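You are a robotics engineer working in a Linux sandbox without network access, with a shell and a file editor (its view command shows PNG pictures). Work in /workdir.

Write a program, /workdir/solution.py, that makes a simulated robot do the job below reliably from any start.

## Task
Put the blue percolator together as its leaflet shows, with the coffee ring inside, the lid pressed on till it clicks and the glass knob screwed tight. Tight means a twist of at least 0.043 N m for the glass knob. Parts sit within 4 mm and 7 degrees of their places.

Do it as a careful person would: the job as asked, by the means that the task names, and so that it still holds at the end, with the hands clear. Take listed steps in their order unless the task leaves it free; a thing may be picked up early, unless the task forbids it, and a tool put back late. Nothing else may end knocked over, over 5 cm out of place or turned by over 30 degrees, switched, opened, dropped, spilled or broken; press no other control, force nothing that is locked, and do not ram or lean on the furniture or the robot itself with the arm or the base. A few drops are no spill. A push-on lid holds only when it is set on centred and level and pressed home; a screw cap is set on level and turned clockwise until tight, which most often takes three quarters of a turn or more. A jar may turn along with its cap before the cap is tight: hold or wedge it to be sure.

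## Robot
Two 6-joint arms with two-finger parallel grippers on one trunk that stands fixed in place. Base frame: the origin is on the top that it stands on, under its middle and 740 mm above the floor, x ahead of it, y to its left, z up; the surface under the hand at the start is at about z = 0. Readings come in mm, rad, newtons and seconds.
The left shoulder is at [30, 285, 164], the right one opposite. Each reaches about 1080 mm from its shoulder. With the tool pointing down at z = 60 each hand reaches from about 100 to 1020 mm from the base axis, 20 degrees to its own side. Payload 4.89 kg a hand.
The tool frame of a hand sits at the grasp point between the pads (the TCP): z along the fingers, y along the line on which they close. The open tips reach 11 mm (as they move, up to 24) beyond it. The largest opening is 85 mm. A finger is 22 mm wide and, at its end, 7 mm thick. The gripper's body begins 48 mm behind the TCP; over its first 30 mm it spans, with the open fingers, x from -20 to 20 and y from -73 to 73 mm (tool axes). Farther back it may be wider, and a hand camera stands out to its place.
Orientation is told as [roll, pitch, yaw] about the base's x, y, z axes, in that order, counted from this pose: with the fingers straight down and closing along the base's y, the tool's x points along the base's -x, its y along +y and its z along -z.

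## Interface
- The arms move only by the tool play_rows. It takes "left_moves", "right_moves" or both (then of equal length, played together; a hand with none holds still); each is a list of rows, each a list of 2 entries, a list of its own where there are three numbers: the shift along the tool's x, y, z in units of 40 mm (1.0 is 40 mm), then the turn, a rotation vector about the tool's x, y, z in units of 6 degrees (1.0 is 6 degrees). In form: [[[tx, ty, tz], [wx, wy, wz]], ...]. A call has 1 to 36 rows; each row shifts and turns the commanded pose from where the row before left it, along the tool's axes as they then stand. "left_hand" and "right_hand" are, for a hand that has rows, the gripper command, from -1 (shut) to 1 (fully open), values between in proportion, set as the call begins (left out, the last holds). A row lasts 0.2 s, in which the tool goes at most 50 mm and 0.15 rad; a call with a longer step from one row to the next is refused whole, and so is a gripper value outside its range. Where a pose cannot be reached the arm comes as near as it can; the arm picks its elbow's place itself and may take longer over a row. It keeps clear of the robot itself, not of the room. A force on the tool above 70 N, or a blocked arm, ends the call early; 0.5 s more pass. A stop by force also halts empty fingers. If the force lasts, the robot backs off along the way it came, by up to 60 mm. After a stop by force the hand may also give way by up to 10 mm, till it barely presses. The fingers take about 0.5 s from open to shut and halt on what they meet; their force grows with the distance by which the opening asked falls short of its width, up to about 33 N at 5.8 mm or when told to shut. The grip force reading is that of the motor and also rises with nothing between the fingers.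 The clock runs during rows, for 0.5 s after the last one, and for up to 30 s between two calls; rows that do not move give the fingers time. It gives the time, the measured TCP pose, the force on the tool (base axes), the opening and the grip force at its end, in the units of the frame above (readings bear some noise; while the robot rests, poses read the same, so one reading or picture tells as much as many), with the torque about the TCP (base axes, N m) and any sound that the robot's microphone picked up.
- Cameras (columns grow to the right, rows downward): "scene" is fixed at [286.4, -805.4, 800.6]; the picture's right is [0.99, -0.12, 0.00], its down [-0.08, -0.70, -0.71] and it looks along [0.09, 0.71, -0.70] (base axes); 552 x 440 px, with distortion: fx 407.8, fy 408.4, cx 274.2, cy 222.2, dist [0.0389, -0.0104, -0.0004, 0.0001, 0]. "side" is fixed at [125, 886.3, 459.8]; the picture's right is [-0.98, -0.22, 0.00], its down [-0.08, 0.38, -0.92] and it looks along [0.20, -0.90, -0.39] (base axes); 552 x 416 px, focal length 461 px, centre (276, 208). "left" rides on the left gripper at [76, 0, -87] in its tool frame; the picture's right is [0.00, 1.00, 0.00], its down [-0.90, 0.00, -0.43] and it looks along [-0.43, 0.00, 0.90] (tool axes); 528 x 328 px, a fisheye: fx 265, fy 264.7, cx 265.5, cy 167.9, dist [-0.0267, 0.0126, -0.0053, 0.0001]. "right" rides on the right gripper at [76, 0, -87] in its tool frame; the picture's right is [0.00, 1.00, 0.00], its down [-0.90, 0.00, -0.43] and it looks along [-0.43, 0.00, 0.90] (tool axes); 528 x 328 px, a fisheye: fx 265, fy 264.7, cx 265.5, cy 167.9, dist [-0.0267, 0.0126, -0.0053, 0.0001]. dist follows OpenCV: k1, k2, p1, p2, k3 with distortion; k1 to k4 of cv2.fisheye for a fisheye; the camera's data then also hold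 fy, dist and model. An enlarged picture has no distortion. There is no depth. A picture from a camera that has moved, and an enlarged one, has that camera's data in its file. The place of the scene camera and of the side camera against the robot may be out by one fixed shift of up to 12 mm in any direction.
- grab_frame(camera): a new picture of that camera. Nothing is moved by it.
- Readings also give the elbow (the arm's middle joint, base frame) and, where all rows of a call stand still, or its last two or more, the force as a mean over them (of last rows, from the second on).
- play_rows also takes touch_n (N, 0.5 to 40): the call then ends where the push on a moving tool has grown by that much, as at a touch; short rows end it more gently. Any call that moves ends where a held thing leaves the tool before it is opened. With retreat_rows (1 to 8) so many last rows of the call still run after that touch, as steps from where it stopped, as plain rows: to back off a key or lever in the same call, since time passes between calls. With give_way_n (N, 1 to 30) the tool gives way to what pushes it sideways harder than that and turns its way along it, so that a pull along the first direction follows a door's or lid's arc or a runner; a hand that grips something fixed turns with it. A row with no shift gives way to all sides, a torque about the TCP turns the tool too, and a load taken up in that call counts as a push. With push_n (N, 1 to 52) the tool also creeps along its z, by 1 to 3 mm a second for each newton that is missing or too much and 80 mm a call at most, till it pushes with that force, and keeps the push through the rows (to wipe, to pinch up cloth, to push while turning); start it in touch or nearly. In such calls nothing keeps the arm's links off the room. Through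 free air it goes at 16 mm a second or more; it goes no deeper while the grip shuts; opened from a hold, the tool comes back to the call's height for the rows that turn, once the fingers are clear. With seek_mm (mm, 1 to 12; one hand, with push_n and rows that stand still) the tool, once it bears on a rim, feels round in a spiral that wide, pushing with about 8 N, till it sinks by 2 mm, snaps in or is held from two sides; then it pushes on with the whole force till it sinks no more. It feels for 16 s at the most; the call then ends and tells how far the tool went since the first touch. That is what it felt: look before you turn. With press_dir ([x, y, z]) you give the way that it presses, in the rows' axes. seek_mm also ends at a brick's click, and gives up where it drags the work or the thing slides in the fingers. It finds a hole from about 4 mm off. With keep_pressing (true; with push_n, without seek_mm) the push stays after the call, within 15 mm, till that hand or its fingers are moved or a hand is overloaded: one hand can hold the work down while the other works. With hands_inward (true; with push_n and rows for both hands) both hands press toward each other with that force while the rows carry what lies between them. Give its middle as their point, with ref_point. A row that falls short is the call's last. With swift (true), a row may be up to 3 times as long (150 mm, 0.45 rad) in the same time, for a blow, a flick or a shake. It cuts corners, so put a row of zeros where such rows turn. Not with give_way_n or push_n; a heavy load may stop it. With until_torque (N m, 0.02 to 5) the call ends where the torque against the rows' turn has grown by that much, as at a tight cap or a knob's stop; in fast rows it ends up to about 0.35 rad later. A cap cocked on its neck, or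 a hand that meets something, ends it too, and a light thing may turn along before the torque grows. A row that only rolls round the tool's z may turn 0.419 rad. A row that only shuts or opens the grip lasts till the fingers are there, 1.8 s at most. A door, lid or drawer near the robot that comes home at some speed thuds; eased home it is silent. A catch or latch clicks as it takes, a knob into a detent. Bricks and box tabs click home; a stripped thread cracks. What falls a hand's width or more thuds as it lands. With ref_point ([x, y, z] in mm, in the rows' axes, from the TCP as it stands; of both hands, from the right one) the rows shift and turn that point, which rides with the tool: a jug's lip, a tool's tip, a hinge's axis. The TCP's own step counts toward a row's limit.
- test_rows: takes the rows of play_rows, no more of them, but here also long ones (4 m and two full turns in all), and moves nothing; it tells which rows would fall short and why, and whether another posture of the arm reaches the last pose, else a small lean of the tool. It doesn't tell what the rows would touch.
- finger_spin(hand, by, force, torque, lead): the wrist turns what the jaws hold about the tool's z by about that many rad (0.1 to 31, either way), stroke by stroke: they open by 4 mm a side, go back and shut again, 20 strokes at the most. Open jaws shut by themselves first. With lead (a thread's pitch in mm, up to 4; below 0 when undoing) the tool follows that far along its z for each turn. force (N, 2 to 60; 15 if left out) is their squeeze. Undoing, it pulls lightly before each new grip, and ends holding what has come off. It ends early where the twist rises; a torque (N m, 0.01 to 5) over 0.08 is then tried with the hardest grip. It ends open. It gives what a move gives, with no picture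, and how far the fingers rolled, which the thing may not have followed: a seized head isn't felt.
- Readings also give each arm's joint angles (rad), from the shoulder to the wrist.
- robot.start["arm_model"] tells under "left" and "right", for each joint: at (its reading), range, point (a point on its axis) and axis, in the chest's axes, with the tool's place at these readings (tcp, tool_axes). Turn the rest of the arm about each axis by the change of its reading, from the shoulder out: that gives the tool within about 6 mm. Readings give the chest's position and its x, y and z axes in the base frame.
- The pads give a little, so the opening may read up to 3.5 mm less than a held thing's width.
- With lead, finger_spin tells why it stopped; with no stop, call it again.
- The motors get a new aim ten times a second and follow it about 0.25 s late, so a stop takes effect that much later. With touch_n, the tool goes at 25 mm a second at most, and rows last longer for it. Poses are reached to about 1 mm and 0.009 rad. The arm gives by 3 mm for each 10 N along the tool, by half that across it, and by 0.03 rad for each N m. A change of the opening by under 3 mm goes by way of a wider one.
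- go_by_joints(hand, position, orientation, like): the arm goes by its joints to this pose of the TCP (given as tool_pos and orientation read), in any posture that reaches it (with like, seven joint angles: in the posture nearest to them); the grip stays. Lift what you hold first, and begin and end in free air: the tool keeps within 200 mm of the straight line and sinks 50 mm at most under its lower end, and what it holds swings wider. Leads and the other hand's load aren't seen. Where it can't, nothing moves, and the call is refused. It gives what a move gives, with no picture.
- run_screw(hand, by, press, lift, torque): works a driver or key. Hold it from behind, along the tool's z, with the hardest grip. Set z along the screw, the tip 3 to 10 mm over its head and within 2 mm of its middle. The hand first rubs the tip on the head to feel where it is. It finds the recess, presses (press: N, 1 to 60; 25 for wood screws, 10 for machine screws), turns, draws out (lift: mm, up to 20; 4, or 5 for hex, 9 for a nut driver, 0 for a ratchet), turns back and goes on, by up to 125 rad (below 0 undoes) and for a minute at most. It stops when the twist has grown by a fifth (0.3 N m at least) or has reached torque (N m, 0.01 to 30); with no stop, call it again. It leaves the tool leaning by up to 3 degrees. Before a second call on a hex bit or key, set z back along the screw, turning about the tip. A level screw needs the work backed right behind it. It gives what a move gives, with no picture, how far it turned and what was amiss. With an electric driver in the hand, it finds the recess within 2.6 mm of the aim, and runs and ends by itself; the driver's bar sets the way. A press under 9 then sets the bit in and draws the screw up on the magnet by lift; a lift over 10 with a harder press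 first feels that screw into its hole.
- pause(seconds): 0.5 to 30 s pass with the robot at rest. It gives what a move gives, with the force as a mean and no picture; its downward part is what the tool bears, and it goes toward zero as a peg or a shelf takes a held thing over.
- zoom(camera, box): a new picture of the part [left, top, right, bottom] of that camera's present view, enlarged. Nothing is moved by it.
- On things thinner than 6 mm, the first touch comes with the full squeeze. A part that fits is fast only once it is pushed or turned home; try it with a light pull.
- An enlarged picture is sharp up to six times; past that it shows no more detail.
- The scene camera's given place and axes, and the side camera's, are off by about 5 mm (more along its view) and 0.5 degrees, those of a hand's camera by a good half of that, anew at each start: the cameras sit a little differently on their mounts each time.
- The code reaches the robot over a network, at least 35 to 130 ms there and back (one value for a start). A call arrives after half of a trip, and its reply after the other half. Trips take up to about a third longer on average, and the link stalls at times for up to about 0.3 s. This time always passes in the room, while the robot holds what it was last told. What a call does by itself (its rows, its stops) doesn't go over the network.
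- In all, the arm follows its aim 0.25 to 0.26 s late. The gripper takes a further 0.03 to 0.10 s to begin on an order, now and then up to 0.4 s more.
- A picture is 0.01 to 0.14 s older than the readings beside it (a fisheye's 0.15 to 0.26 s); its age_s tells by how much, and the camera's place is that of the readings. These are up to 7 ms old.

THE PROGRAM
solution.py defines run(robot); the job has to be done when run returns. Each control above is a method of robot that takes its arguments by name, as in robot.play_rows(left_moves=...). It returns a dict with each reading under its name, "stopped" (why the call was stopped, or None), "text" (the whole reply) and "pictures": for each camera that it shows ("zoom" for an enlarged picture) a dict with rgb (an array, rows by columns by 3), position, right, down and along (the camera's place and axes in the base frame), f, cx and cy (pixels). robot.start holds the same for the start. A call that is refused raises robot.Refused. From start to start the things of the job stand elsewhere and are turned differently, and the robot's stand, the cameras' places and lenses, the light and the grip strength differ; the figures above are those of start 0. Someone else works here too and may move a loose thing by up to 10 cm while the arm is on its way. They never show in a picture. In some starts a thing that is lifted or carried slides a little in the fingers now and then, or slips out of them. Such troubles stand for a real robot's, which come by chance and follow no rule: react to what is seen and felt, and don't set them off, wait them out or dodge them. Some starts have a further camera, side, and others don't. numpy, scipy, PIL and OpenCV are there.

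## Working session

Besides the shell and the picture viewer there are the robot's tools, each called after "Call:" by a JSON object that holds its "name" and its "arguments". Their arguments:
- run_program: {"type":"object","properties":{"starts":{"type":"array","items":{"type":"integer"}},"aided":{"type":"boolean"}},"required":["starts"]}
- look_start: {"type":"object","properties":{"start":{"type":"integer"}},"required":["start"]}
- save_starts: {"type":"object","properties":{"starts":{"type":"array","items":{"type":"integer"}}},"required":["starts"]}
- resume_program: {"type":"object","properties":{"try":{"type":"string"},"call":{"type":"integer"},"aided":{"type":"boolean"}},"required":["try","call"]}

Start 0 reads:
t: 0.0
left_tool_pos: [532.1, 177.7, 343.9]
left_orientation: [0.0, 0.0, 0.0]
left_ft_force: [0.1, 0.1, 0.5]
left_torque: [0.04, 0.0, 0.02]
left_gripper_width: 85.2
left_grasp_force: 0.1
left_joint angles: [0.22, 0.051, 0.0, 1.525, 1.578, 1.571, 0.22]
left_elbow: [82.0, 409.5, 587.3]
right_tool_pos: [583.5, -316.4, 386.7]
right_orientation: [0.0, 0.0, 0.0]
right_ft_force: [-0.4, -0.1, 0.0]
right_torque: [-0.02, 0.0, 0.0]
right_gripper_width: 85.2
right_grasp_force: 0.0
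right_joint angles: [-0.059, 0.063, 0.0, 1.405, 1.468, 1.571, -0.059]
right_elbow: [86.8, -417.4, 589.6]
chest position: [-0.0, 0.1, 164.1]
chest axes: [[1.0, 0.0004, 0.0], [-0.0004, 1.0, 0.0], [0.0, 0.0, 1.0]]
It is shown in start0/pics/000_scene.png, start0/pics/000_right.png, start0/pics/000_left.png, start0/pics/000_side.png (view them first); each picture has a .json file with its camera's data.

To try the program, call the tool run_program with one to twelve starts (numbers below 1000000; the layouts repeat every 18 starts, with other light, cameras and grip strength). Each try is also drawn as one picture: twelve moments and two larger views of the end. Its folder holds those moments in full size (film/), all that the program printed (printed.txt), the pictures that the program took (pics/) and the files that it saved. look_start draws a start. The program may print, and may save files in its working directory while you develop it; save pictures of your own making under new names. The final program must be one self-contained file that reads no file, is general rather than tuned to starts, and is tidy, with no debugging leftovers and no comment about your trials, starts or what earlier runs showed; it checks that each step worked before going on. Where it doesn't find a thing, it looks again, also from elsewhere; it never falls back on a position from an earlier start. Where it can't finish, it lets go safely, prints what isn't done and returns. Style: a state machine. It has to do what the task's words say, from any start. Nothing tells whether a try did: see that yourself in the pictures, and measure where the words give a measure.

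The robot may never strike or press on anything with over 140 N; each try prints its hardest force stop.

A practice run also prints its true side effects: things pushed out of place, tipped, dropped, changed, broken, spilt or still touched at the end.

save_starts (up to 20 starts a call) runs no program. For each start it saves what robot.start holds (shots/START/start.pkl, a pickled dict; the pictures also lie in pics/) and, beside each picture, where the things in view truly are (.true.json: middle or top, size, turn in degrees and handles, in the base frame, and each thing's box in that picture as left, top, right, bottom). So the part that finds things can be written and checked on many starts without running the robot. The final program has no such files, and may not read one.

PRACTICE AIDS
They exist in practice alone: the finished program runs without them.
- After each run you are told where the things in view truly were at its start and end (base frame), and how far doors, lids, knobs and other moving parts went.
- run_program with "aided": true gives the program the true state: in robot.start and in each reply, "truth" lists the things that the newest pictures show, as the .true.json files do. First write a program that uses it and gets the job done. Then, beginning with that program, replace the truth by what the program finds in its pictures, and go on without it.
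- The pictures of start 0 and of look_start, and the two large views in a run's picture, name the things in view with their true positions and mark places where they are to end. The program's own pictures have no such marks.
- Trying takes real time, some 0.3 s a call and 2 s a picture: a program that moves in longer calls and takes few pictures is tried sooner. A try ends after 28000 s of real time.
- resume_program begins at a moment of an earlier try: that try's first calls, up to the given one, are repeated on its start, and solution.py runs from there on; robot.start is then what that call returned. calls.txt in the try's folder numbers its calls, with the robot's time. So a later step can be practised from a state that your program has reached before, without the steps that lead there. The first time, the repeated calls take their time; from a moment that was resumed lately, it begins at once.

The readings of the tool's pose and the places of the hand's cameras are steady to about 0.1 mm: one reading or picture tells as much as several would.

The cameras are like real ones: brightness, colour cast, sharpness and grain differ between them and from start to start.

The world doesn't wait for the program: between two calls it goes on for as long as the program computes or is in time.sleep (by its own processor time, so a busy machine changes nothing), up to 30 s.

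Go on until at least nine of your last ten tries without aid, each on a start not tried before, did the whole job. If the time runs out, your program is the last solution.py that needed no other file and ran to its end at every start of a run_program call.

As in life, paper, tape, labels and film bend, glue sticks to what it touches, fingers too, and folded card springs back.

```bash
cd /workdir; ls -laR . | head -50; nproc; free -g; python3 -V; python3 -c "import cv2, scipy, numpy; print(cv2.__version__, scipy.__version__, numpy.__version__)"
```

```text
.:
total 16
drwxr-xr-x  4 agent agent 4096 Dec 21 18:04 .
drwxr-xr-x 22 root  root  4096 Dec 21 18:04 ..
drwxr-xr-x  2 agent agent 4096 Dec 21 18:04 pics
drwxr-xr-x  3 agent agent 4096 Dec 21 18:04 start0

./pics:
total 8
drwxr-xr-x 2 agent agent 4096 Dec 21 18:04 .
drwxr-xr-x 4 agent agent 4096 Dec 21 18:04 ..

./start0:
total 12
drwxr-xr-x 3 agent agent 4096 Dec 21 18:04 .
drwxr-xr-x 4 agent agent 4096 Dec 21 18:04 ..
drwxr-xr-x 2 agent agent 4096 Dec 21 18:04 pics

./start0/pics:
total 1136
drwxr-xr-x 2 agent agent   4096 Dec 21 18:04 .
drwxr-xr-x 3 agent agent   4096 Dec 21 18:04 ..
-rw-r--r-- 1 agent agent    270 Jan  1  1970 000_left.json
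-rw-r--r-- 1 agent agent 237946 Jan  1  1970 000_left.png
-rw-r--r-- 1 agent agent    271 Jan  1  1970 000_right.json
-rw-r--r-- 1 agent agent 228369 Jan  1  1970 000_right.png
-rw-r--r-- 1 agent agent    275 Jan  1  1970 000_scene.json
-rw-r--r-- 1 agent agent 320236 Jan  1  1970 000_scene.png
-rw-r--r-- 1 agent agent    196 Jan  1  1970 000_side.json
-rw-r--r-- 1 agent agent 340936 Jan  1  1970 000_side.png
2
               total        used        free      shared  buff/cache   available
Mem:               3           0           3           0           0           3
Swap:              0           0           0
Python 3.13.15
4.12.0 1.16.1 2.3.5
```

View /workdir/start0/pics/000_scene.png

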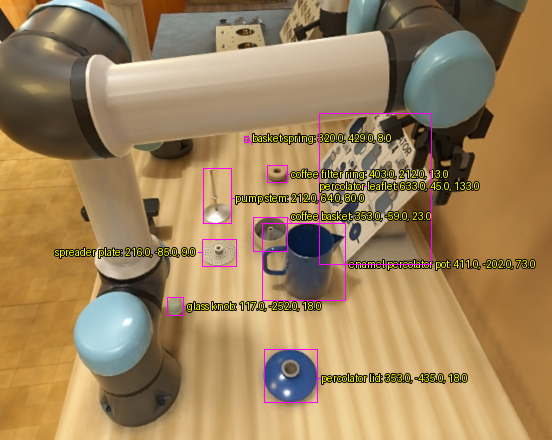

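View /workdir/start0/pics/000_right.png

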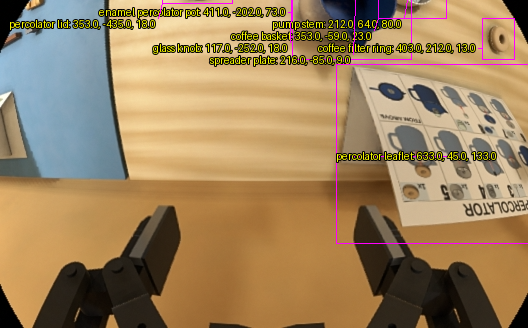

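View /workdir/start0/pics/000_left.png

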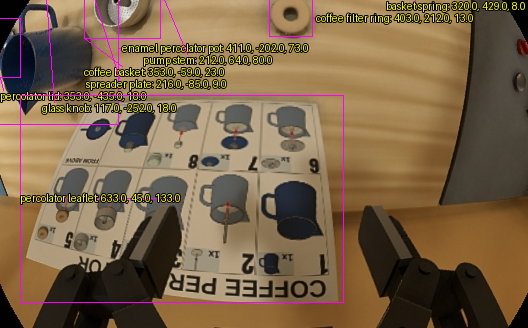

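View /workdir/start0/pics/000_side.png

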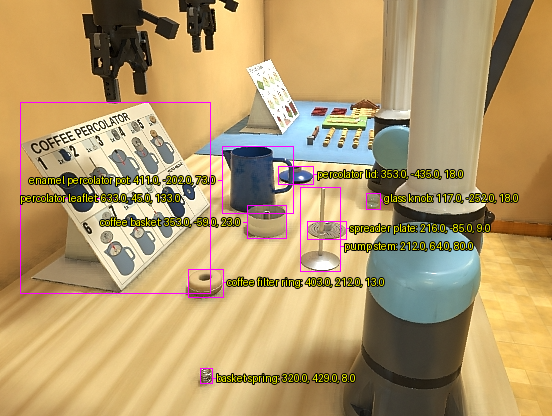

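Call:
{"name": "save_starts", "arguments": {"starts": [0,1,2,3,4,5,6,7,8,9,10,11,12,13,14,15,16,17]}}

```text
shots/0: start.pkl, pics/000_scene.true.json, pics/000_right.true.json, pics/000_left.true.json, pics/000_side.true.json
shots/1: start.pkl, pics/000_scene.true.json, pics/000_right.true.json, pics/000_left.true.json, pics/000_side.true.json
shots/2: start.pkl, pics/000_scene.true.json, pics/000_right.true.json, pics/000_left.true.json, pics/000_side.true.json
shots/3: start.pkl, pics/000_scene.true.json, pics/000_right.true.json, pics/000_left.true.json, pics/000_side.true.json
shots/4: start.pkl, pics/000_scene.true.json, pics/000_right.true.json, pics/000_left.true.json, pics/000_side.true.json
shots/5: start.pkl, pics/000_scene.true.json, pics/000_right.true.json, pics/000_left.true.json, pics/000_side.true.json
shots/6: start.pkl, pics/000_scene.true.json, pics/000_right.true.json, pics/000_left.true.json, pics/000_side.true.json
shots/7: start.pkl, pics/000_scene.true.json, pics/000_right.true.json, pics/000_left.true.json, pics/000_side.true.json
shots/8: start.pkl, pics/000_scene.true.json, pics/000_right.true.json, pics/000_left.true.json, pics/000_side.true.json
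shots/9: start.pkl, pics/000_scene.true.json, pics/000_right.true.json, pics/000_left.true.json, pics/000_side.true.json
shots/10: start.pkl, pics/000_scene.true.json, pics/000_right.true.json, pics/000_left.true.json, pics/000_side.true.json
shots/11: start.pkl, pics/000_scene.true.json, pics/000_right.true.json, pics/000_left.true.json, pics/000_side.true.json
shots/12: start.pkl, pics/000_scene.true.json, pics/000_right.true.json, pics/000_left.true.json, pics/000_side.true.json
shots/13: start.pkl, pics/000_scene.true.json, pics/000_right.true.json, pics/000_left.true.json, pics/000_side.true.json
shots/14: start.pkl, pics/000_scene.true.json, pics/000_right.true.json, pics/000_left.true.json, pics/000_side.true.json
shots/15: start.pkl, pics/000_scene.true.json, pics/000_right.true.json, pics/000_left.true.json, pics/000_side.true.json
shots/16: start.pkl, pics/000_scene.true.json, pics/000_right.true.json, pics/000_left.true.json, pics/000_side.true.json
shots/17: start.pkl, pics/000_scene.true.json, pics/000_right.true.json, pics/000_left.true.json, pics/000_side.true.json
```

```bash
cd /workdir; cat start0/pics/*.json; ls -R shots | head -40
```

```text
{"position": [455.1, 178.0, 431.4], "right": [-0.0008, 1.0, -0.0009], "down": [0.9023, 0.001, 0.4312], "along": [0.4312, -0.0004, -0.9023], "f": 265.0, "cx": 265.5, "cy": 167.9, "fy": 264.7, "dist": [-0.0267, 0.0126, -0.0053, 0.0001], "model": "fisheye", "age_s": 0.198}{"position": [507.8, -317.0, 474.5], "right": [-0.001, 1.0, -0.0007], "down": [0.9023, 0.0013, 0.4311], "along": [0.4311, -0.0002, -0.9023], "f": 265.0, "cx": 265.5, "cy": 167.9, "fy": 264.7, "dist": [-0.0267, 0.0126, -0.0053, 0.0001], "model": "fisheye", "age_s": 0.192}{"position": [286.4, -805.4, 800.6], "right": [0.9927, -0.1206, 0.0], "down":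 [-0.0847, -0.6974, -0.7117], "along": [0.0858, 0.7065, -0.7025], "f": 407.8, "cx": 274.2, "cy": 222.2, "fy": 408.4, "dist": [0.0389, -0.0104, -0.0004, 0.0001, 0], "model": "radial", "age_s": 0.096}{"position": [125.0, 886.3, 459.8], "right": [-0.9759, -0.2181, 0.0], "down": [-0.0842, 0.3768, -0.9225], "along": [0.2012, -0.9002, -0.3861], "f": 460.9, "cx": 276.0, "cy": 208.0, "age_s": 0.108}shots:
0
1
10
11
12
13
14
15
16
17
2
3
4
5
6
7
8
9

shots/0:
pics
start.pkl

shots/0/pics:
000_left.json
000_left.png
000_left.true.json
000_right.json
000_right.png
000_right.true.json
000_scene.json
000_scene.png
000_scene.true.json
000_side.json
000_side.png
000_side.true.json

shots/1:
pics
```

```bash
cd /workdir; cat shots/0/pics/000_scene.true.json; echo; python3 -c "
import pickle
d=pickle.load(open('shots/0/start.pkl','rb'))
for k,v in d.items():
    if k=='pictures':
        for c,p in v.items(): print(c,{a:(b if a!='rgb' else b.shape) for a,b in p.items()})
    else: print(k,':',v)
"
```

```text
{"time_s": 0.0, "things": [{"name": "enamel percolator pot", "centre": [411.0, -202.0, 73.0], "size": [188.0, 122.0, 145.0], "yaw": -178.0, "tilt": 0, "foot_top_z": [0.0, 145.0], "box": [262, 223, 345, 300]}, {"name": "pump stem", "centre": [212.0, 64.0, 80.0], "size": [80.0, 80.0, 159.0], "yaw": 154.0, "tilt": 0, "foot_top_z": [0.0, 159.0], "box": [203, 168, 231, 223]}, {"name": "basket spring", "centre": [320.0, 429.0, 8.0], "size": [15.0, 15.0, 16.0], "yaw": 142.0, "tilt": 0, "foot_top_z": [0.0, 16.0], "box": [244, 136, 248, 142]}, {"name": "coffee basket", "centre": [353.0, -59.0, 23.0], "size": [88.0, 88.0, 45.0], "yaw": -22.0, "tilt": 0, "foot_top_z": [0.0, 45.0], "box": [253, 217, 287, 251]}, {"name": "coffee filter ring", "centre": [403.0, 212.0, 13.0], "size": [62.0, 62.0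, 26.0], "yaw": -110.0, "tilt": 0, "foot_top_z": [0.0, 26.0], "box": [267, 165, 287, 182]}, {"name": "spreader plate", "centre": [216.0, -85.0, 9.0], "size": [90.0, 90.0, 18.0], "yaw": 114.0, "tilt": 0, "foot_top_z": [0.0, 18.0], "box": [202, 239, 236, 266]}, {"name": "percolator lid", "centre": [353.0, -435.0, 18.0], "size": [107.0, 107.0, 36.0], "yaw": -64.0, "tilt": 0, "foot_top_z": [0.0, 36.0], "box": [264, 349, 317, 402]}, {"name": "glass knob", "centre": [117.0, -252.0, 18.0], "size": [34.0, 34.0, 35.0], "yaw": -83.0, "tilt": 0, "foot_top_z": [0.0, 35.0], "box": [167, 297, 183, 315]}, {"name": "percolator leaflet", "centre": [633.0, 45.0, 133.0], "size": [420.0, 193.0, 265.0], "yaw": -92.0, "tilt": 0, "foot_top_z": [0.0, 265.0], "box": [319, 113, 431, 264]}]}
stopped : None
text : t: 0.0
left_tool_pos: [532.1, 177.7, 343.9]
left_orientation: [0.0, 0.0, 0.0]
left_ft_force: [0.1, 0.1, 0.5]
left_torque: [0.04, 0.0, 0.02]
left_gripper_width: 85.2
left_grasp_force: 0.1
left_joint angles: [0.22, 0.051, 0.0, 1.525, 1.578, 1.571, 0.22]
left_elbow: [82.0, 409.5, 587.3]
right_tool_pos: [583.5, -316.4, 386.7]
right_orientation: [0.0, 0.0, 0.0]
right_ft_force: [-0.4, -0.1, 0.0]
right_torque: [-0.02, 0.0, 0.0]
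right_gripper_width: 85.2
right_grasp_force: 0.0
right_joint angles: [-0.059, 0.063, 0.0, 1.405, 1.468, 1.571, -0.059]
right_elbow: [86.8, -417.4, 589.6]
chest position: [-0.0, 0.1, 164.1]
chest axes: [[1.0, 0.0004, 0.0], [-0.0004, 1.0, 0.0], [0.0, 0.0, 1.0]]
t : 0.0
left_tool_pos : [532.1, 177.7, 343.9]
left_orientation : [0.0, 0.0, 0.0]
left_ft_force : [0.1, 0.1, 0.5]
left_torque : [0.04, 0.0, 0.02]
left_gripper_width : 85.2
left_grasp_force : 0.1
left_joint angles : [0.22, 0.051, 0.0, 1.525, 1.578, 1.571, 0.22]
left_elbow : [82.0, 409.5, 587.3]
right_tool_pos : [583.5, -316.4, 386.7]
right_orientation : [0.0, 0.0, 0.0]
right_ft_force : [-0.4, -0.1, 0.0]
right_torque : [-0.02, 0.0, 0.0]
right_gripper_width : 85.2
right_grasp_force : 0.0
right_joint angles : [-0.059, 0.063, 0.0, 1.405, 1.468, 1.571, -0.059]
right_elbow : [86.8, -417.4, 589.6]
chest position : [-0.0, 0.1, 164.1]
chest axes : [[1.0, 0.0004, 0.0], [-0.0004, 1.0, 0.0], [0.0, 0.0, 1.0]]
scene {'position': array([ 286.4, -805.4,  800.6]), 'right': array([ 0.9927, -0.1206,  0.    ]), 'down': array([-0.0847, -0.6974, -0.7117]), 'along': array([ 0.0858,  0.7065, -0.7025]), 'f': 407.8, 'cx': 274.2, 'cy': 222.2, 'fy': 408.4, 'dist': array([ 0.0389, -0.0104, -0.0004,  0.0001,  0.    ]), 'model': 'radial', 'age_s': 0.096, 'rgb': (440, 552, 3)}
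right {'position': array([ 507.8, -317. ,  474.5]), 'right': array([-1.e-03,  1.e+00, -7.e-04]), 'down': array([0.9023, 0.0013, 0.4311]), 'along': array([ 4.311e-01, -2.000e-04, -9.023e-01]), 'f': 265.0, 'cx': 265.5, 'cy': 167.9, 'fy': 264.7, 'dist': array([-0.0267,  0.0126, -0.0053,  0.0001]), 'model': 'fisheye', 'age_s': 0.192, 'rgb': (328, 528, 3)}
left {'position': array([455.1, 178. , 431.4]), 'right': array([-8.e-04,  1.e+00, -9.e-04]), 'down': array([0.9023, 0.001 , 0.4312]), 'along': array([ 4.312e-01, -4.000e-04, -9.023e-01]), 'f': 265.0, 'cx': 265.5, 'cy': 167.9, 'fy': 264.7, 'dist': array([-0.0267,  0.0126, -0.0053,  0.0001]), 'model': 'fisheye', 'age_s': 0.198, 'rgb': (328, 528, 3)}
side {'position': array([125. , 886.3, 459.8]), 'right': array([-0.9759, -0.2181,  0.    ]), 'down': array([-0.0842,  0.3768, -0.9225]), 'along': array([ 0.2012, -0.9002, -0.3861]), 'f': 460.9, 'cx': 276.0, 'cy': 208.0, 'age_s': 0.108, 'rgb': (416, 552, 3)}
arm_model : {'left': {'at': [0.21904, 0.05079, 0.0, 1.52612, 1.5769, 1.57062, 0.21939], 'range': [[-2.96706, 2.96706], [-1.65806, 1.95477], [0.0, 0.0], [0.03491, 2.86234], [-1.15192, 4.76475], [-2.96706, 2.96706], [-3.05433, 3.05433]], 'point': [[60.0, 420.0, 0.0], [30.0, 285.3, 0.0], [30.0, 285.3, 0.0], [79.6, 408.5, 424.5], [462.2, 323.3, 422.1], [434.6, 199.3, 422.1], [532.2, 177.6, 322.1]], 'axis': [[0.0, 0.0, -1.0], [0.2173, 0.9761, 0.0], [0.0, 0.0, 0.0], [0.2173, 0.9761, 0.0], [-0.2173, -0.9761, 0.0], [0.9761, -0.2173, 0.0], [0.0, 0.0001, 1.0]], 'slides': [False, False, False, False, False, False, False], 'tcp': [532.2, 177.6, 180.0], 'tool_axes': [[-1.0, -0.0004, 0.0], [-0.0004, 1.0, -0.0001], [0.0, -0.0001, -1.0]]}, 'right': {'at': [-0.05899, 0.06231, 0.0, 1.40482, 1.46712, 1.5708, -0.05934], 'range': [[-2.96706, 2.96706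], [-1.65806, 1.95477], [0.0, 0.0], [0.03491, 2.86234], [-1.15192, 4.76475], [-2.96706, 2.96706], [-3.05433, 3.05433]], 'point': [[60.0, -420.0, 0.0], [68.1, -282.2, 0.0], [68.1, -282.2, 0.0], [86.8, -414.6, 424.2], [476.1, -437.6, 464.7], [483.6, -310.8, 464.7], [583.4, -316.7, 364.7]], 'axis': [[0.0, 0.0, 1.0], [0.059, 0.9983, 0.0], [0.0, 0.0, 0.0], [0.059, 0.9983, 0.0], [-0.059, -0.9983, 0.0], [-0.9983, 0.059, 0.0001], [-0.0001, 0.0, -1.0]], 'slides': [False, False, False, False, False, False, False], 'tcp': [583.4, -316.7, 222.7], 'tool_axes': [[-1.0, -0.0003, 0.0001], [-0.0003, 1.0, 0.0], [-0.0001, 0.0, -1.0]]}}
```

```bash
cd /workdir; mkdir -p tmp; python3 -c "
import cv2, numpy as np, os
for g in range(2):
    ims=[cv2.imread(f'shots/{i}/pics/000_scene.png') for i in range(9*g,9*g+9)]
    print([i.shape for i in ims])
    ims=[cv2.resize(i,(552,440)) for i in ims]
    cv2.imwrite(f'tmp/scene{g}.png',np.vstack([np.hstack(ims[3*r:3*r+3]) for r in range(3)]))
"
```

```text
[(440, 552, 3), (440, 552, 3), (440, 552, 3), (440, 552, 3), (440, 552, 3), (440, 552, 3), (440, 552, 3), (440, 552, 3), (440, 552, 3)]
[(440, 552, 3), (440, 552, 3), (440, 552, 3), (440, 552, 3), (440, 552, 3), (440, 552, 3), (440, 552, 3), (440, 552, 3), (440, 552, 3)]
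```

View /workdir/tmp/scene0.png

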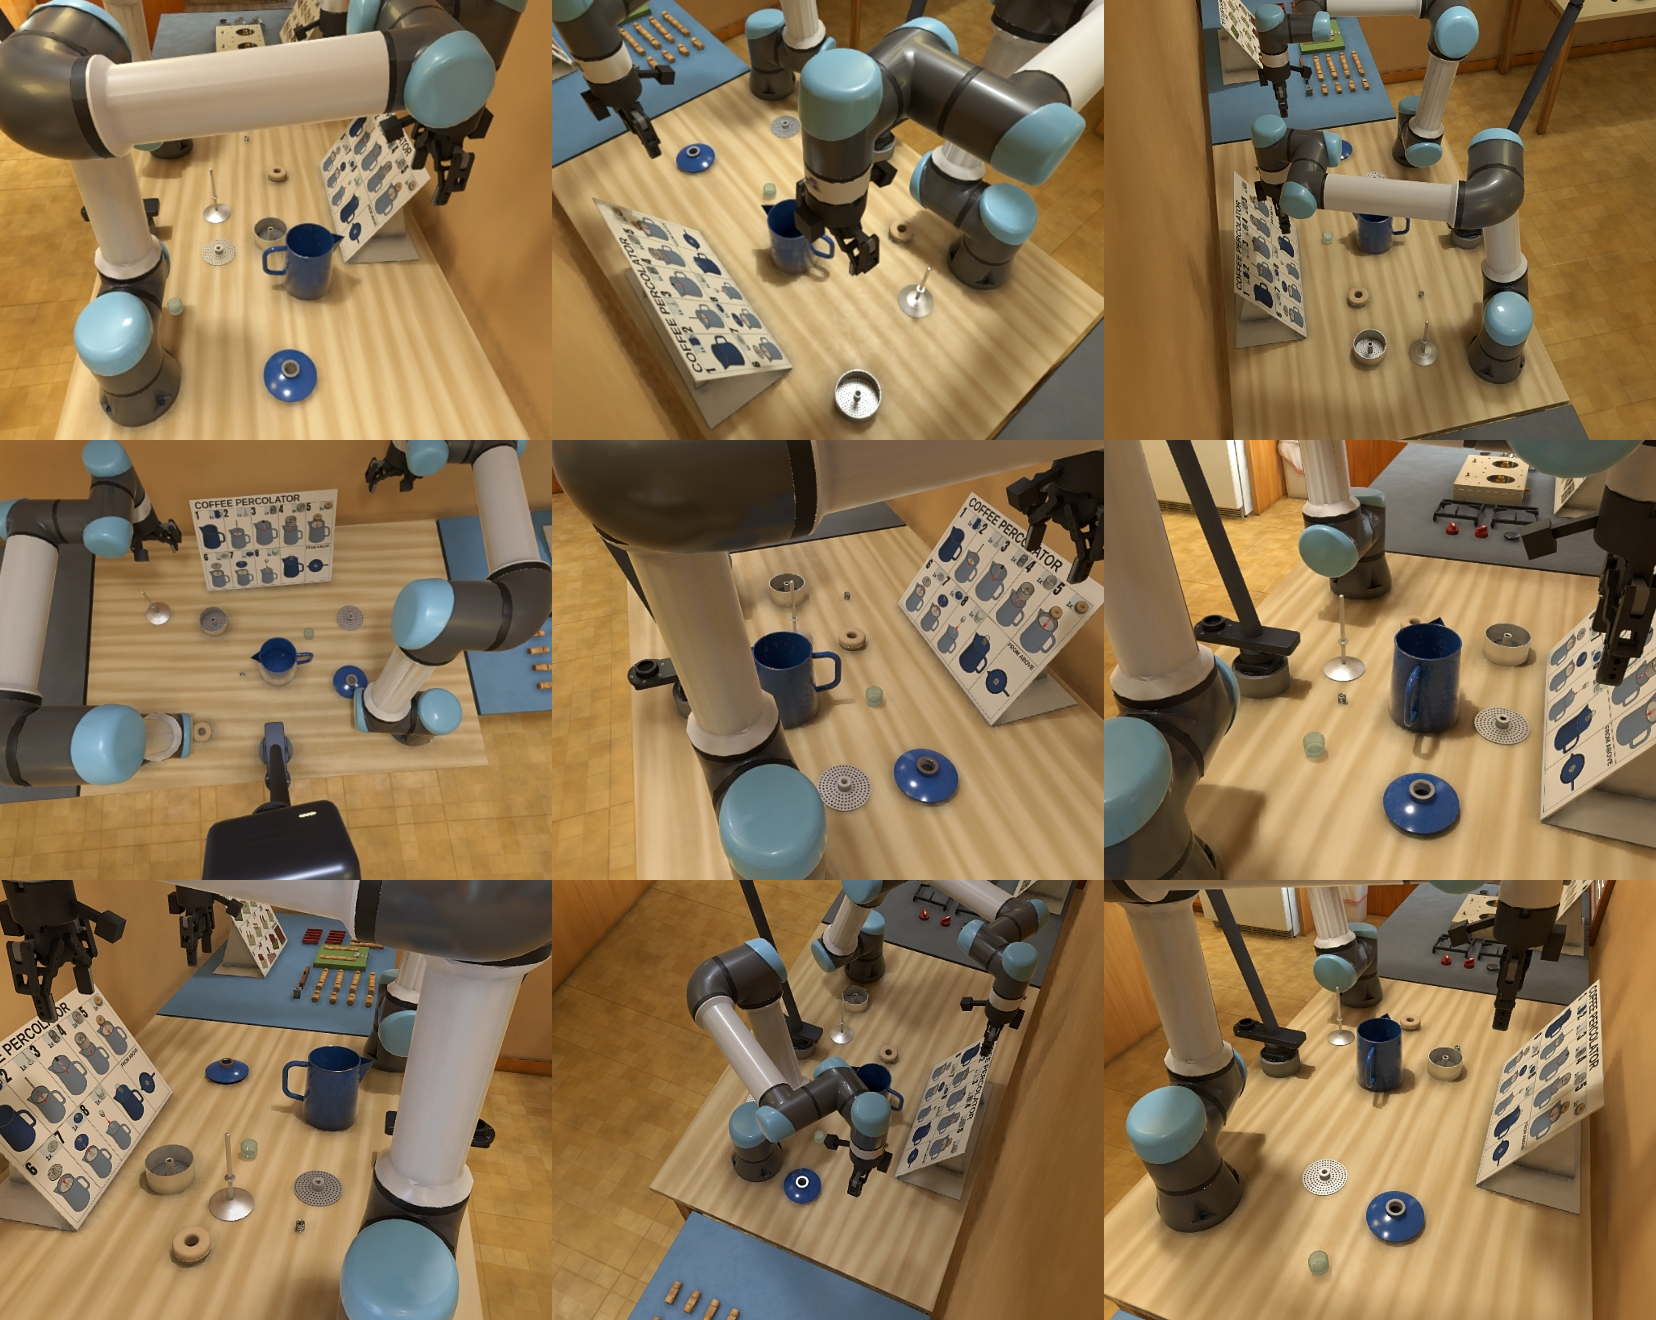

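View /workdir/tmp/scene1.png

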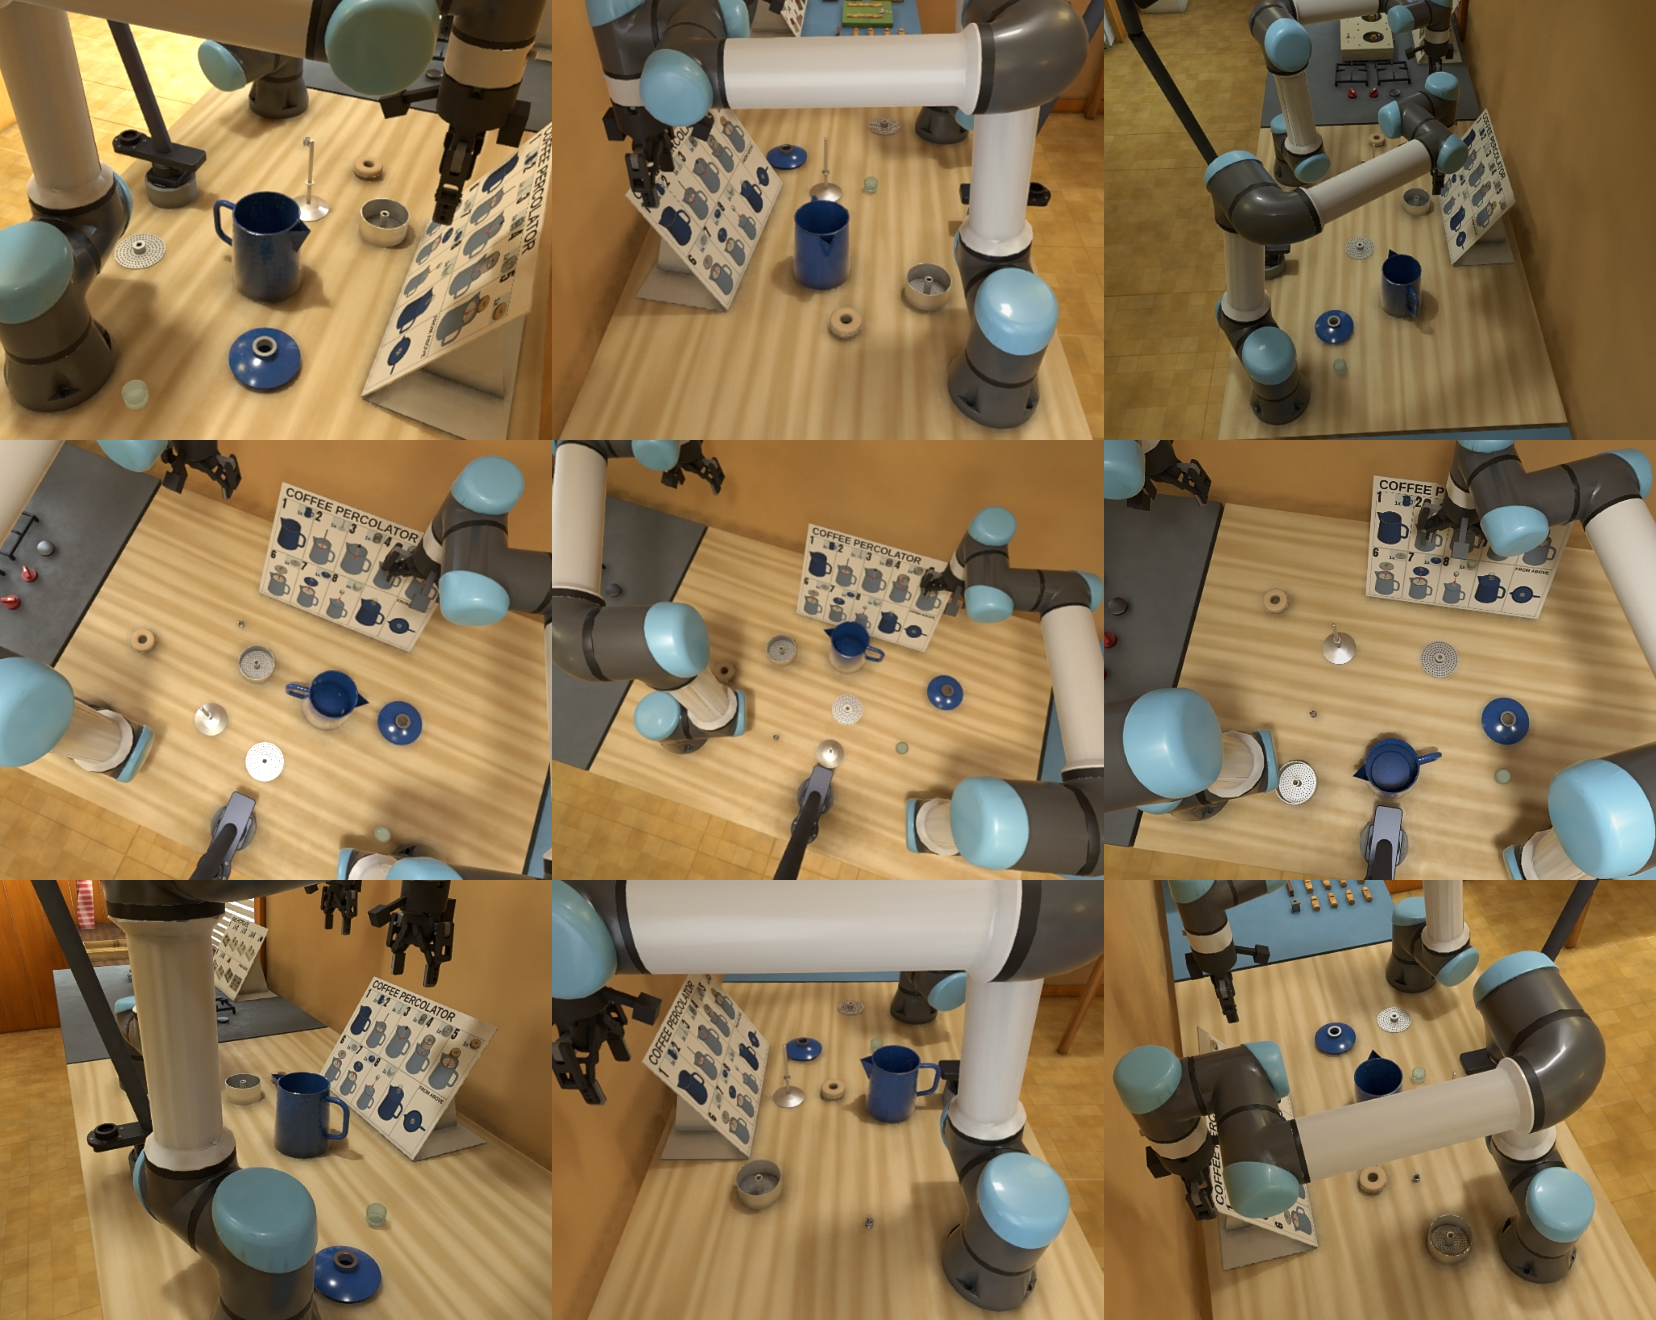

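```bash
cd /workdir; python3 -c "
import json,glob,pickle
for i in range(18):
    T={}
    for f in glob.glob(f'shots/{i}/pics/*.true.json'):
        for t in json.load(open(f))['things']: T[t['name']]=t
    d=pickle.load(open(f'shots/{i}/start.pkl','rb'))
    print(i, d['left_tool_pos'], d['right_tool_pos'], d['chest position'], d['arm_model']['left']['point'][0], d['pictures']['scene']['position'])
    for n,t in sorted(T.items()): print('   ',n[:22].ljust(22),[int(x) for x in t['centre']],[int(x) for x in t['size']],t['yaw'],t['tilt'])
" > tmp/layouts.txt; head -70 tmp/layouts.txt; grep -v '^ ' tmp/layouts.txt
```

```text
0 [532.1, 177.7, 343.9] [583.5, -316.4, 386.7] [-0.0, 0.1, 164.1] [60.0, 420.0, 0.0] [ 286.4 -805.4  800.6]
    basket spring          [320, 429, 8] [15, 15, 16] 142.0 0
    coffee basket          [353, -59, 23] [88, 88, 45] -22.0 0
    coffee filter ring     [403, 212, 13] [62, 62, 26] -110.0 0
    enamel percolator pot  [411, -202, 73] [188, 122, 145] -178.0 0
    glass knob             [117, -252, 18] [34, 34, 35] -83.0 0
    percolator leaflet     [633, 45, 133] [420, 193, 265] -92.0 0
    percolator lid         [353, -435, 18] [107, 107, 36] -64.0 0
    pump stem              [212, 64, 80] [80, 80, 159] 154.0 0
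    spreader plate         [216, -85, 9] [90, 90, 18] 114.0 0
1 [448.8, 336.9, 387.4] [553.6, -90.1, 340.5] [-0.0, -0.1, 163.8] [60.0, 420.0, 0.0] [663.7 576.8 929.6]
    basket spring          [188, 131, 8] [15, 15, 16] 122.0 0
    coffee basket          [493, 464, 23] [88, 88, 45] 51.0 0
    coffee filter ring     [147, 244, 13] [62, 62, 26] 51.0 0
    enamel percolator pot  [376, 129, 73] [188, 122, 145] 113.0 0
    glass knob             [325, -66, 18] [34, 34, 35] 165.0 0
    percolator leaflet     [640, 120, 133] [420, 193, 265] -93.0 0
    percolator lid         [414, -300, 18] [107, 107, 36] -23.0 0
    pump stem              [250, 395, 80] [80, 80, 159] -64.0 0
    spreader plate         [143, -244, 9] [90, 90, 18] -98.0 0
2 [554.6, 84.4, 333.0] [501.8, -335.8, 357.0] [-0.0, -0.1, 164.1] [60.0, 420.0, 0.0] [ 553.7 1089.6 1440.2]
    basket spring          [201, 181, 8] [15, 15, 16] -125.0 0
    coffee basket          [387, 326, 23] [88, 88, 45] 77.0 0
    coffee filter ring     [382, 151, 13] [62, 62, 26] 12.0 0
    enamel percolator pot  [271, -50, 73] [188, 122, 145] 162.0 0
    glass knob             [431, -86, 18] [34, 34, 35] -20.0 0
    percolator leaflet     [630, 30, 133] [420, 193, 265] -94.0 0
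    percolator lid         [324, -491, 18] [107, 107, 36] 167.0 0
    pump stem              [247, 361, 80] [80, 80, 159] -48.0 0
    spreader plate         [228, -311, 9] [90, 90, 18] 111.0 0
3 [495.4, 263.1, 337.9] [662.1, -357.7, 301.2] [0.1, -0.1, 164.0] [60.0, 420.0, 0.0] [-5.6200e+01 -6.0000e-01  1.1732e+03]
    basket spring          [244, 89, 8] [15, 15, 16] -62.0 0
    coffee basket          [421, 170, 23] [88, 88, 45] -31.0 0
    coffee filter ring     [72, 216, 13] [62, 62, 26] 100.0 0
    enamel percolator pot  [257, -39, 73] [188, 122, 145] -88.0 0
    glass knob             [360, -134, 18] [34, 34, 35] -79.0 0
    percolator leaflet     [640, -18, 133] [420, 193, 265] -89.0 0
    percolator lid         [194, -249, 18] [107, 107, 36] -90.0 0
    pump stem              [474, 356, 80] [80, 80, 159] -22.0 0
    spreader plate         [410, -277, 9] [90, 90, 18] -107.0 0
4 [637.3, 289.4, 317.5] [504.1, -246.2, 360.5] [-0.2, 0.0, 163.9] [60.0, 420.0, 0.0] [  29.3 -720.6  708. ]
    basket spring          [394, 253, 8] [15, 15, 16] -121.0 0
    coffee basket          [252, 303, 23] [88, 88, 45] 28.0 0
    coffee filter ring     [343, 79, 13] [62, 62, 26] -128.0 0
    enamel percolator pot  [169, -66, 73] [188, 122, 145] -13.0 0
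    glass knob             [320, -107, 18] [34, 34, 35] 57.0 0
    percolator leaflet     [599, -25, 133] [420, 193, 265] -90.0 0
    percolator lid         [336, -298, 18] [107, 107, 36] -79.0 0
    pump stem              [224, 128, 80] [80, 80, 159] -48.0 0
    spreader plate         [199, -273, 9] [90, 90, 18] -6.0 0
5 [498.0, 258.7, 381.5] [511.8, -229.8, 322.6] [-0.1, -0.1, 163.9] [60.0, 420.0, 0.0] [ 418.7 -712.8  609. ]
    basket spring          [159, -14, 8] [15, 15, 16] 40.0 0
    coffee basket          [422, 217, 23] [88, 88, 45] -43.0 0
    coffee filter ring     [231, 250, 13] [62, 62, 26] -44.0 0
    enamel percolator pot  [300, -12, 73] [188, 122, 145] -94.0 0
    glass knob             [158, -145, 18] [34, 34, 35] -158.0 0
    percolator leaflet     [599, 25, 133] [420, 193, 265] -90.0 0
    percolator lid         [340, -202, 18] [107, 107, 36] 114.0 0
    pump stem              [131, 80, 80] [80, 80, 159] 89.0 0
    spreader plate         [435, 0, 9] [90, 90, 18] 97.0 0
6 [519.9, 211.0, 383.4] [502.3, -250.1, 294.7] [-0.1, 0.1, 164.0] [60.0, 420.0, 0.0] [113.9 762.  653.3]
    basket spring          [195, 199, 8] [15, 15, 16] 25.0 0
    coffee basket          [450, 130, 23] [88, 88, 45] -162.0 0
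    coffee filter ring     [356, 279, 13] [62, 62, 26] -170.0 0
    enamel percolator pot  [200, -130, 73] [188, 122, 145] 6.0 0
    glass knob             [325, 38, 18] [34, 34, 35] -65.0 0
    percolator leaflet     [649, 75, 133] [420, 193, 265] -90.0 0
    percolator lid         [455, -248, 18] [107, 107, 36] -53.0 0
    pump stem              [323, 170, 80] [80, 80, 159] -87.0 0
    spreader plate         [179, 98, 9] [90, 90, 18] 65.0 0
0 [532.1, 177.7, 343.9] [583.5, -316.4, 386.7] [-0.0, 0.1, 164.1] [60.0, 420.0, 0.0] [ 286.4 -805.4  800.6]
1 [448.8, 336.9, 387.4] [553.6, -90.1, 340.5] [-0.0, -0.1, 163.8] [60.0, 420.0, 0.0] [663.7 576.8 929.6]
2 [554.6, 84.4, 333.0] [501.8, -335.8, 357.0] [-0.0, -0.1, 164.1] [60.0, 420.0, 0.0] [ 553.7 1089.6 1440.2]
3 [495.4, 263.1, 337.9] [662.1, -357.7, 301.2] [0.1, -0.1, 164.0] [60.0, 420.0, 0.0] [-5.6200e+01 -6.0000e-01  1.1732e+03]
4 [637.3, 289.4, 317.5] [504.1, -246.2, 360.5] [-0.2, 0.0, 163.9] [60.0, 420.0, 0.0] [  29.3 -720.6  708. ]
5 [498.0, 258.7, 381.5] [511.8, -229.8, 322.6] [-0.1, -0.1, 163.9] [60.0, 420.0, 0.0] [ 418.7 -712.8  609. ]
6 [519.9, 211.0, 383.4] [502.3, -250.1, 294.7] [-0.1, 0.1, 164.0] [60.0, 420.0, 0.0] [113.9 762.  653.3]
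7 [561.0, -17.6, 354.0] [402.8, -485.3, 318.4] [0.2, 0.2, 164.0] [60.0, 420.0, 0.0] [  547.5 -1041.7  1555.3]
8 [482.9, 285.8, 337.7] [534.8, -170.0, 367.7] [-0.1, -0.2, 164.0] [60.0, 420.0, 0.0] [ 546.7 -778.5  701.5]
9 [458.1, 125.2, 384.0] [525.8, -195.3, 306.0] [-0.1, -0.1, 163.9] [60.0, 420.0, 0.0] [ 531.6 -767.2  720.1]
10 [605.8, 304.1, 334.2] [546.7, -126.0, 351.4] [-0.1, 0.0, 163.9] [60.0, 420.0, 0.0] [ 312.8 1017.1  872.7]
11 [536.0, 500.6, 303.0] [474.3, -19.3, 354.7] [-0.0, -0.1, 164.1] [60.0, 420.0, 0.0] [  274.  -1123.1  1388.3]
12 [566.5, 288.5, 366.3] [540.7, -149.3, 335.2] [0.1, -0.1, 164.0] [60.0, 420.0, 0.0] [ 113.7  -47.5 1082.7]
13 [603.1, 499.0, 364.2] [537.8, -159.4, 293.4] [0.0, -0.0, 163.9] [60.0, 420.0, 0.0] [  20.2   -6.7 1197.9]
14 [550.7, 459.6, 351.1] [558.8, -50.5, 315.7] [-0.1, -0.1, 164.1] [60.0, 420.0, 0.0] [  60.1   21.7 1141.3]
15 [578.4, 372.0, 370.9] [461.5, -111.3, 370.5] [0.1, -0.1, 164.0] [60.0, 420.0, 0.0] [-108.1 -831.7  587.7]
16 [627.1, 322.9, 349.2] [543.6, -139.1, 353.5] [0.1, 0.2, 163.9] [60.0, 420.0, 0.0] [325.2 769.5 709.3]
17 [633.7, 293.2, 338.4] [548.9, -115.3, 323.3] [0.2, -0.1, 164.1] [60.0, 420.0, 0.0] [ 488.7  770.2 1172.1]
```

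```bash
cd /workdir; python3 -c "
import json,glob,pickle
import numpy as np
import matplotlib
" ; python3 -c "
import json,glob,pickle,cv2,numpy as np
tiles=[]
col={'enamel':(200,50,0),'pump':(0,0,200),'basket s':(0,0,0),'coffee b':(100,100,100),'coffee f':(0,120,200),'spreader':(200,0,200),'percolator lid':(255,150,0),'glass':(0,180,0),'percolator lea':(0,0,0)}
for i in range(18):
    T={}
    for f in glob.glob(f'shots/{i}/pics/*.true.json'):
        for t in json.load(open(f))['things']: T[t['name']]=t
    im=np.full((300,420,3),255,np.uint8)
    s=0.33
    P=lambda x,y:(int(210-y*s),int(270-x*s))
    for y in (420,-420): cv2.circle(im,P(60,y),int(75*s),(0,0,0),1)
    cv2.circle(im,P(0,0),3,(0,0,0),-1)
    for n,t in T.items():
        c=[v for k,v in col.items() if n.startswith(k)]
        if not c: print(i,n,t); continue
        c=c[0]; x,y,_=t['centre']; a=np.radians(t['yaw'])
        if 'leaflet' in n or 'pot' in n:
            w,h=t['size'][:2]
            pts=[P(x+u*w/2*np.cos(a)-v*h/2*np.sin(a),y+u*w/2*np.sin(a)+v*h/2*np.cos(a)) for u,v in ((1,1),(1,-1),(-1,-1),(-1,1))]
            cv2.polylines(im,[np.array(pts)],True,c,1)
            cv2.line(im,P(x,y),P(x+100*np.cos(a),y+100*np.sin(a)),c,1)
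        else: cv2.circle(im,P(x,y),max(2,int(t['size'][0]/2*s)),c,2)
    cv2.putText(im,f'{i} n={len(T)}',(5,20),0,0.6,(0,0,0),1)
    cv2.rectangle(im,(0,0),(419,299),(0,0,0))
    tiles.append(im)
tiles+= [tiles[0]*0]*2
cv2.imwrite('tmp/lay.png',np.vstack([np.hstack(tiles[4*r:4*r+4]) for r in range(5)]))
"
```

```text
14 burner cap {'name': 'burner cap', 'centre': [440.0, 710.0, 8.0], 'size': [45.0, 45.0, 15.0], 'yaw': -90.0, 'tilt': 0, 'foot_top_z': [0.0, 15.0], 'box': [395, 29, 422, 60]}Traceback (most recent call last):
  File "<string>", line 4, in <module>
    import matplotlib
ModuleNotFoundError: No module named 'matplotlib'
```

View /workdir/tmp/lay.png

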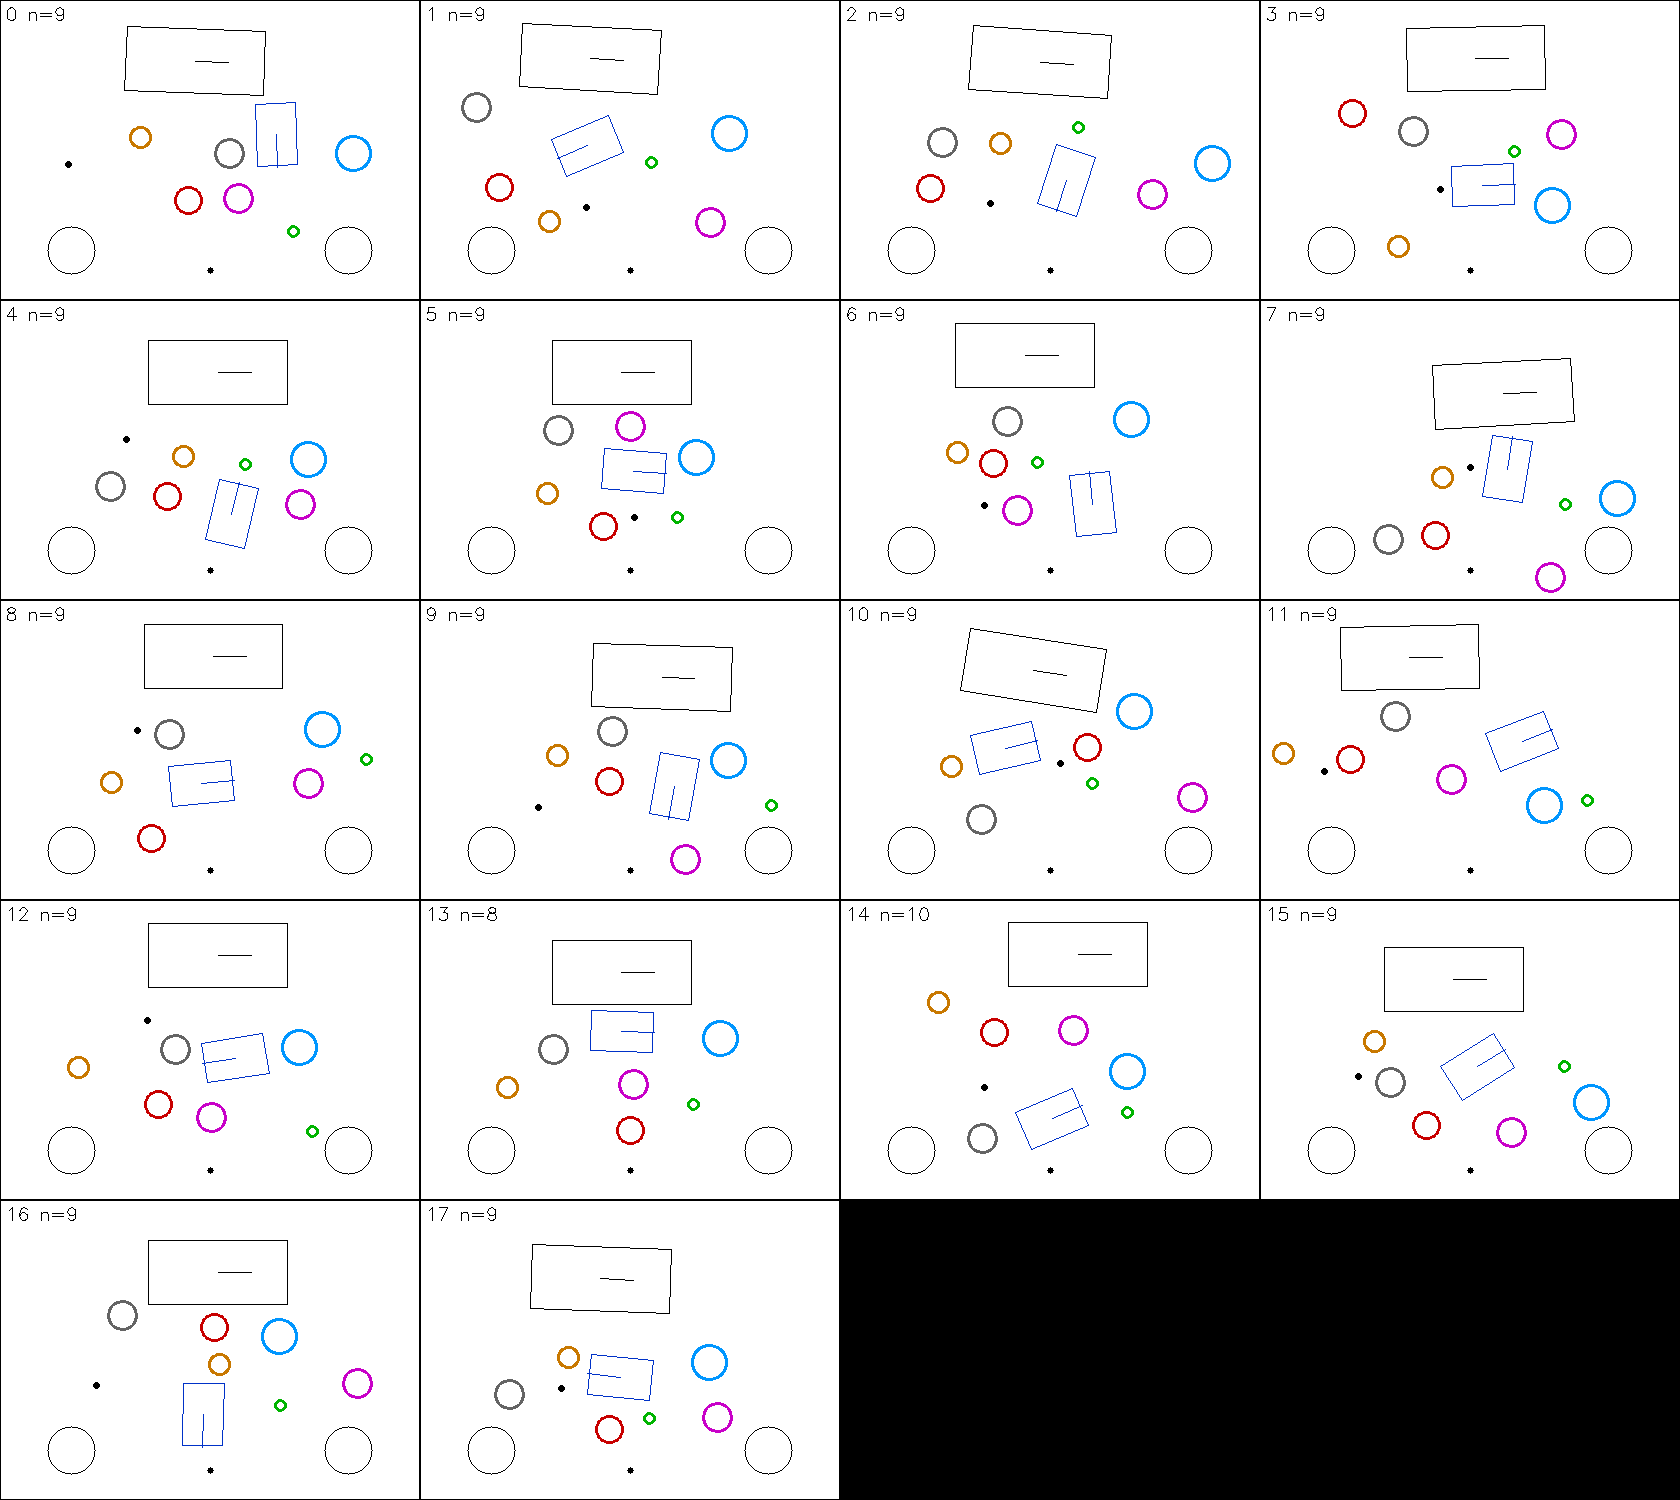

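Call:
{"name": "look_start", "arguments": {"start": 3}}

```text
t: 0.0
left_tool_pos: [495.4, 263.1, 337.9]
left_orientation: [0.0, 0.0, 0.0]
left_ft_force: [0.4, -0.5, 0.3]
left_torque: [0.01, 0.02, -0.01]
left_gripper_width: 85.4
left_grasp_force: 0.0
left_joint angles: [0.052, -0.115, 0.0, 1.702, 1.587, 1.571, 0.052]
left_elbow: [10.9, 418.4, 588.6]
right_tool_pos: [662.1, -357.7, 301.2]
right_orientation: [-0.003, -0.002, 0.002]
right_ft_force: [-0.4, 1.1, 0.8]
right_torque: [0.0, 0.01, -0.04]
right_gripper_width: 85.1
right_grasp_force: 0.0
right_joint angles: [-0.119, 0.236, 0.0, 1.421, 1.66, 1.574, -0.12]
right_elbow: [161.1, -426.7, 576.6]
chest position: [0.1, -0.1, 164.0]
chest axes: [[1.0, 0.0004, 0.0], [-0.0004, 1.0, 0.0], [0.0, 0.0, 1.0]]
pictures: runs/002_start3/pics/000_scene.png, runs/002_start3/pics/000_right.png, runs/002_start3/pics/000_left.png, runs/002_start3/pics/000_side.png
```

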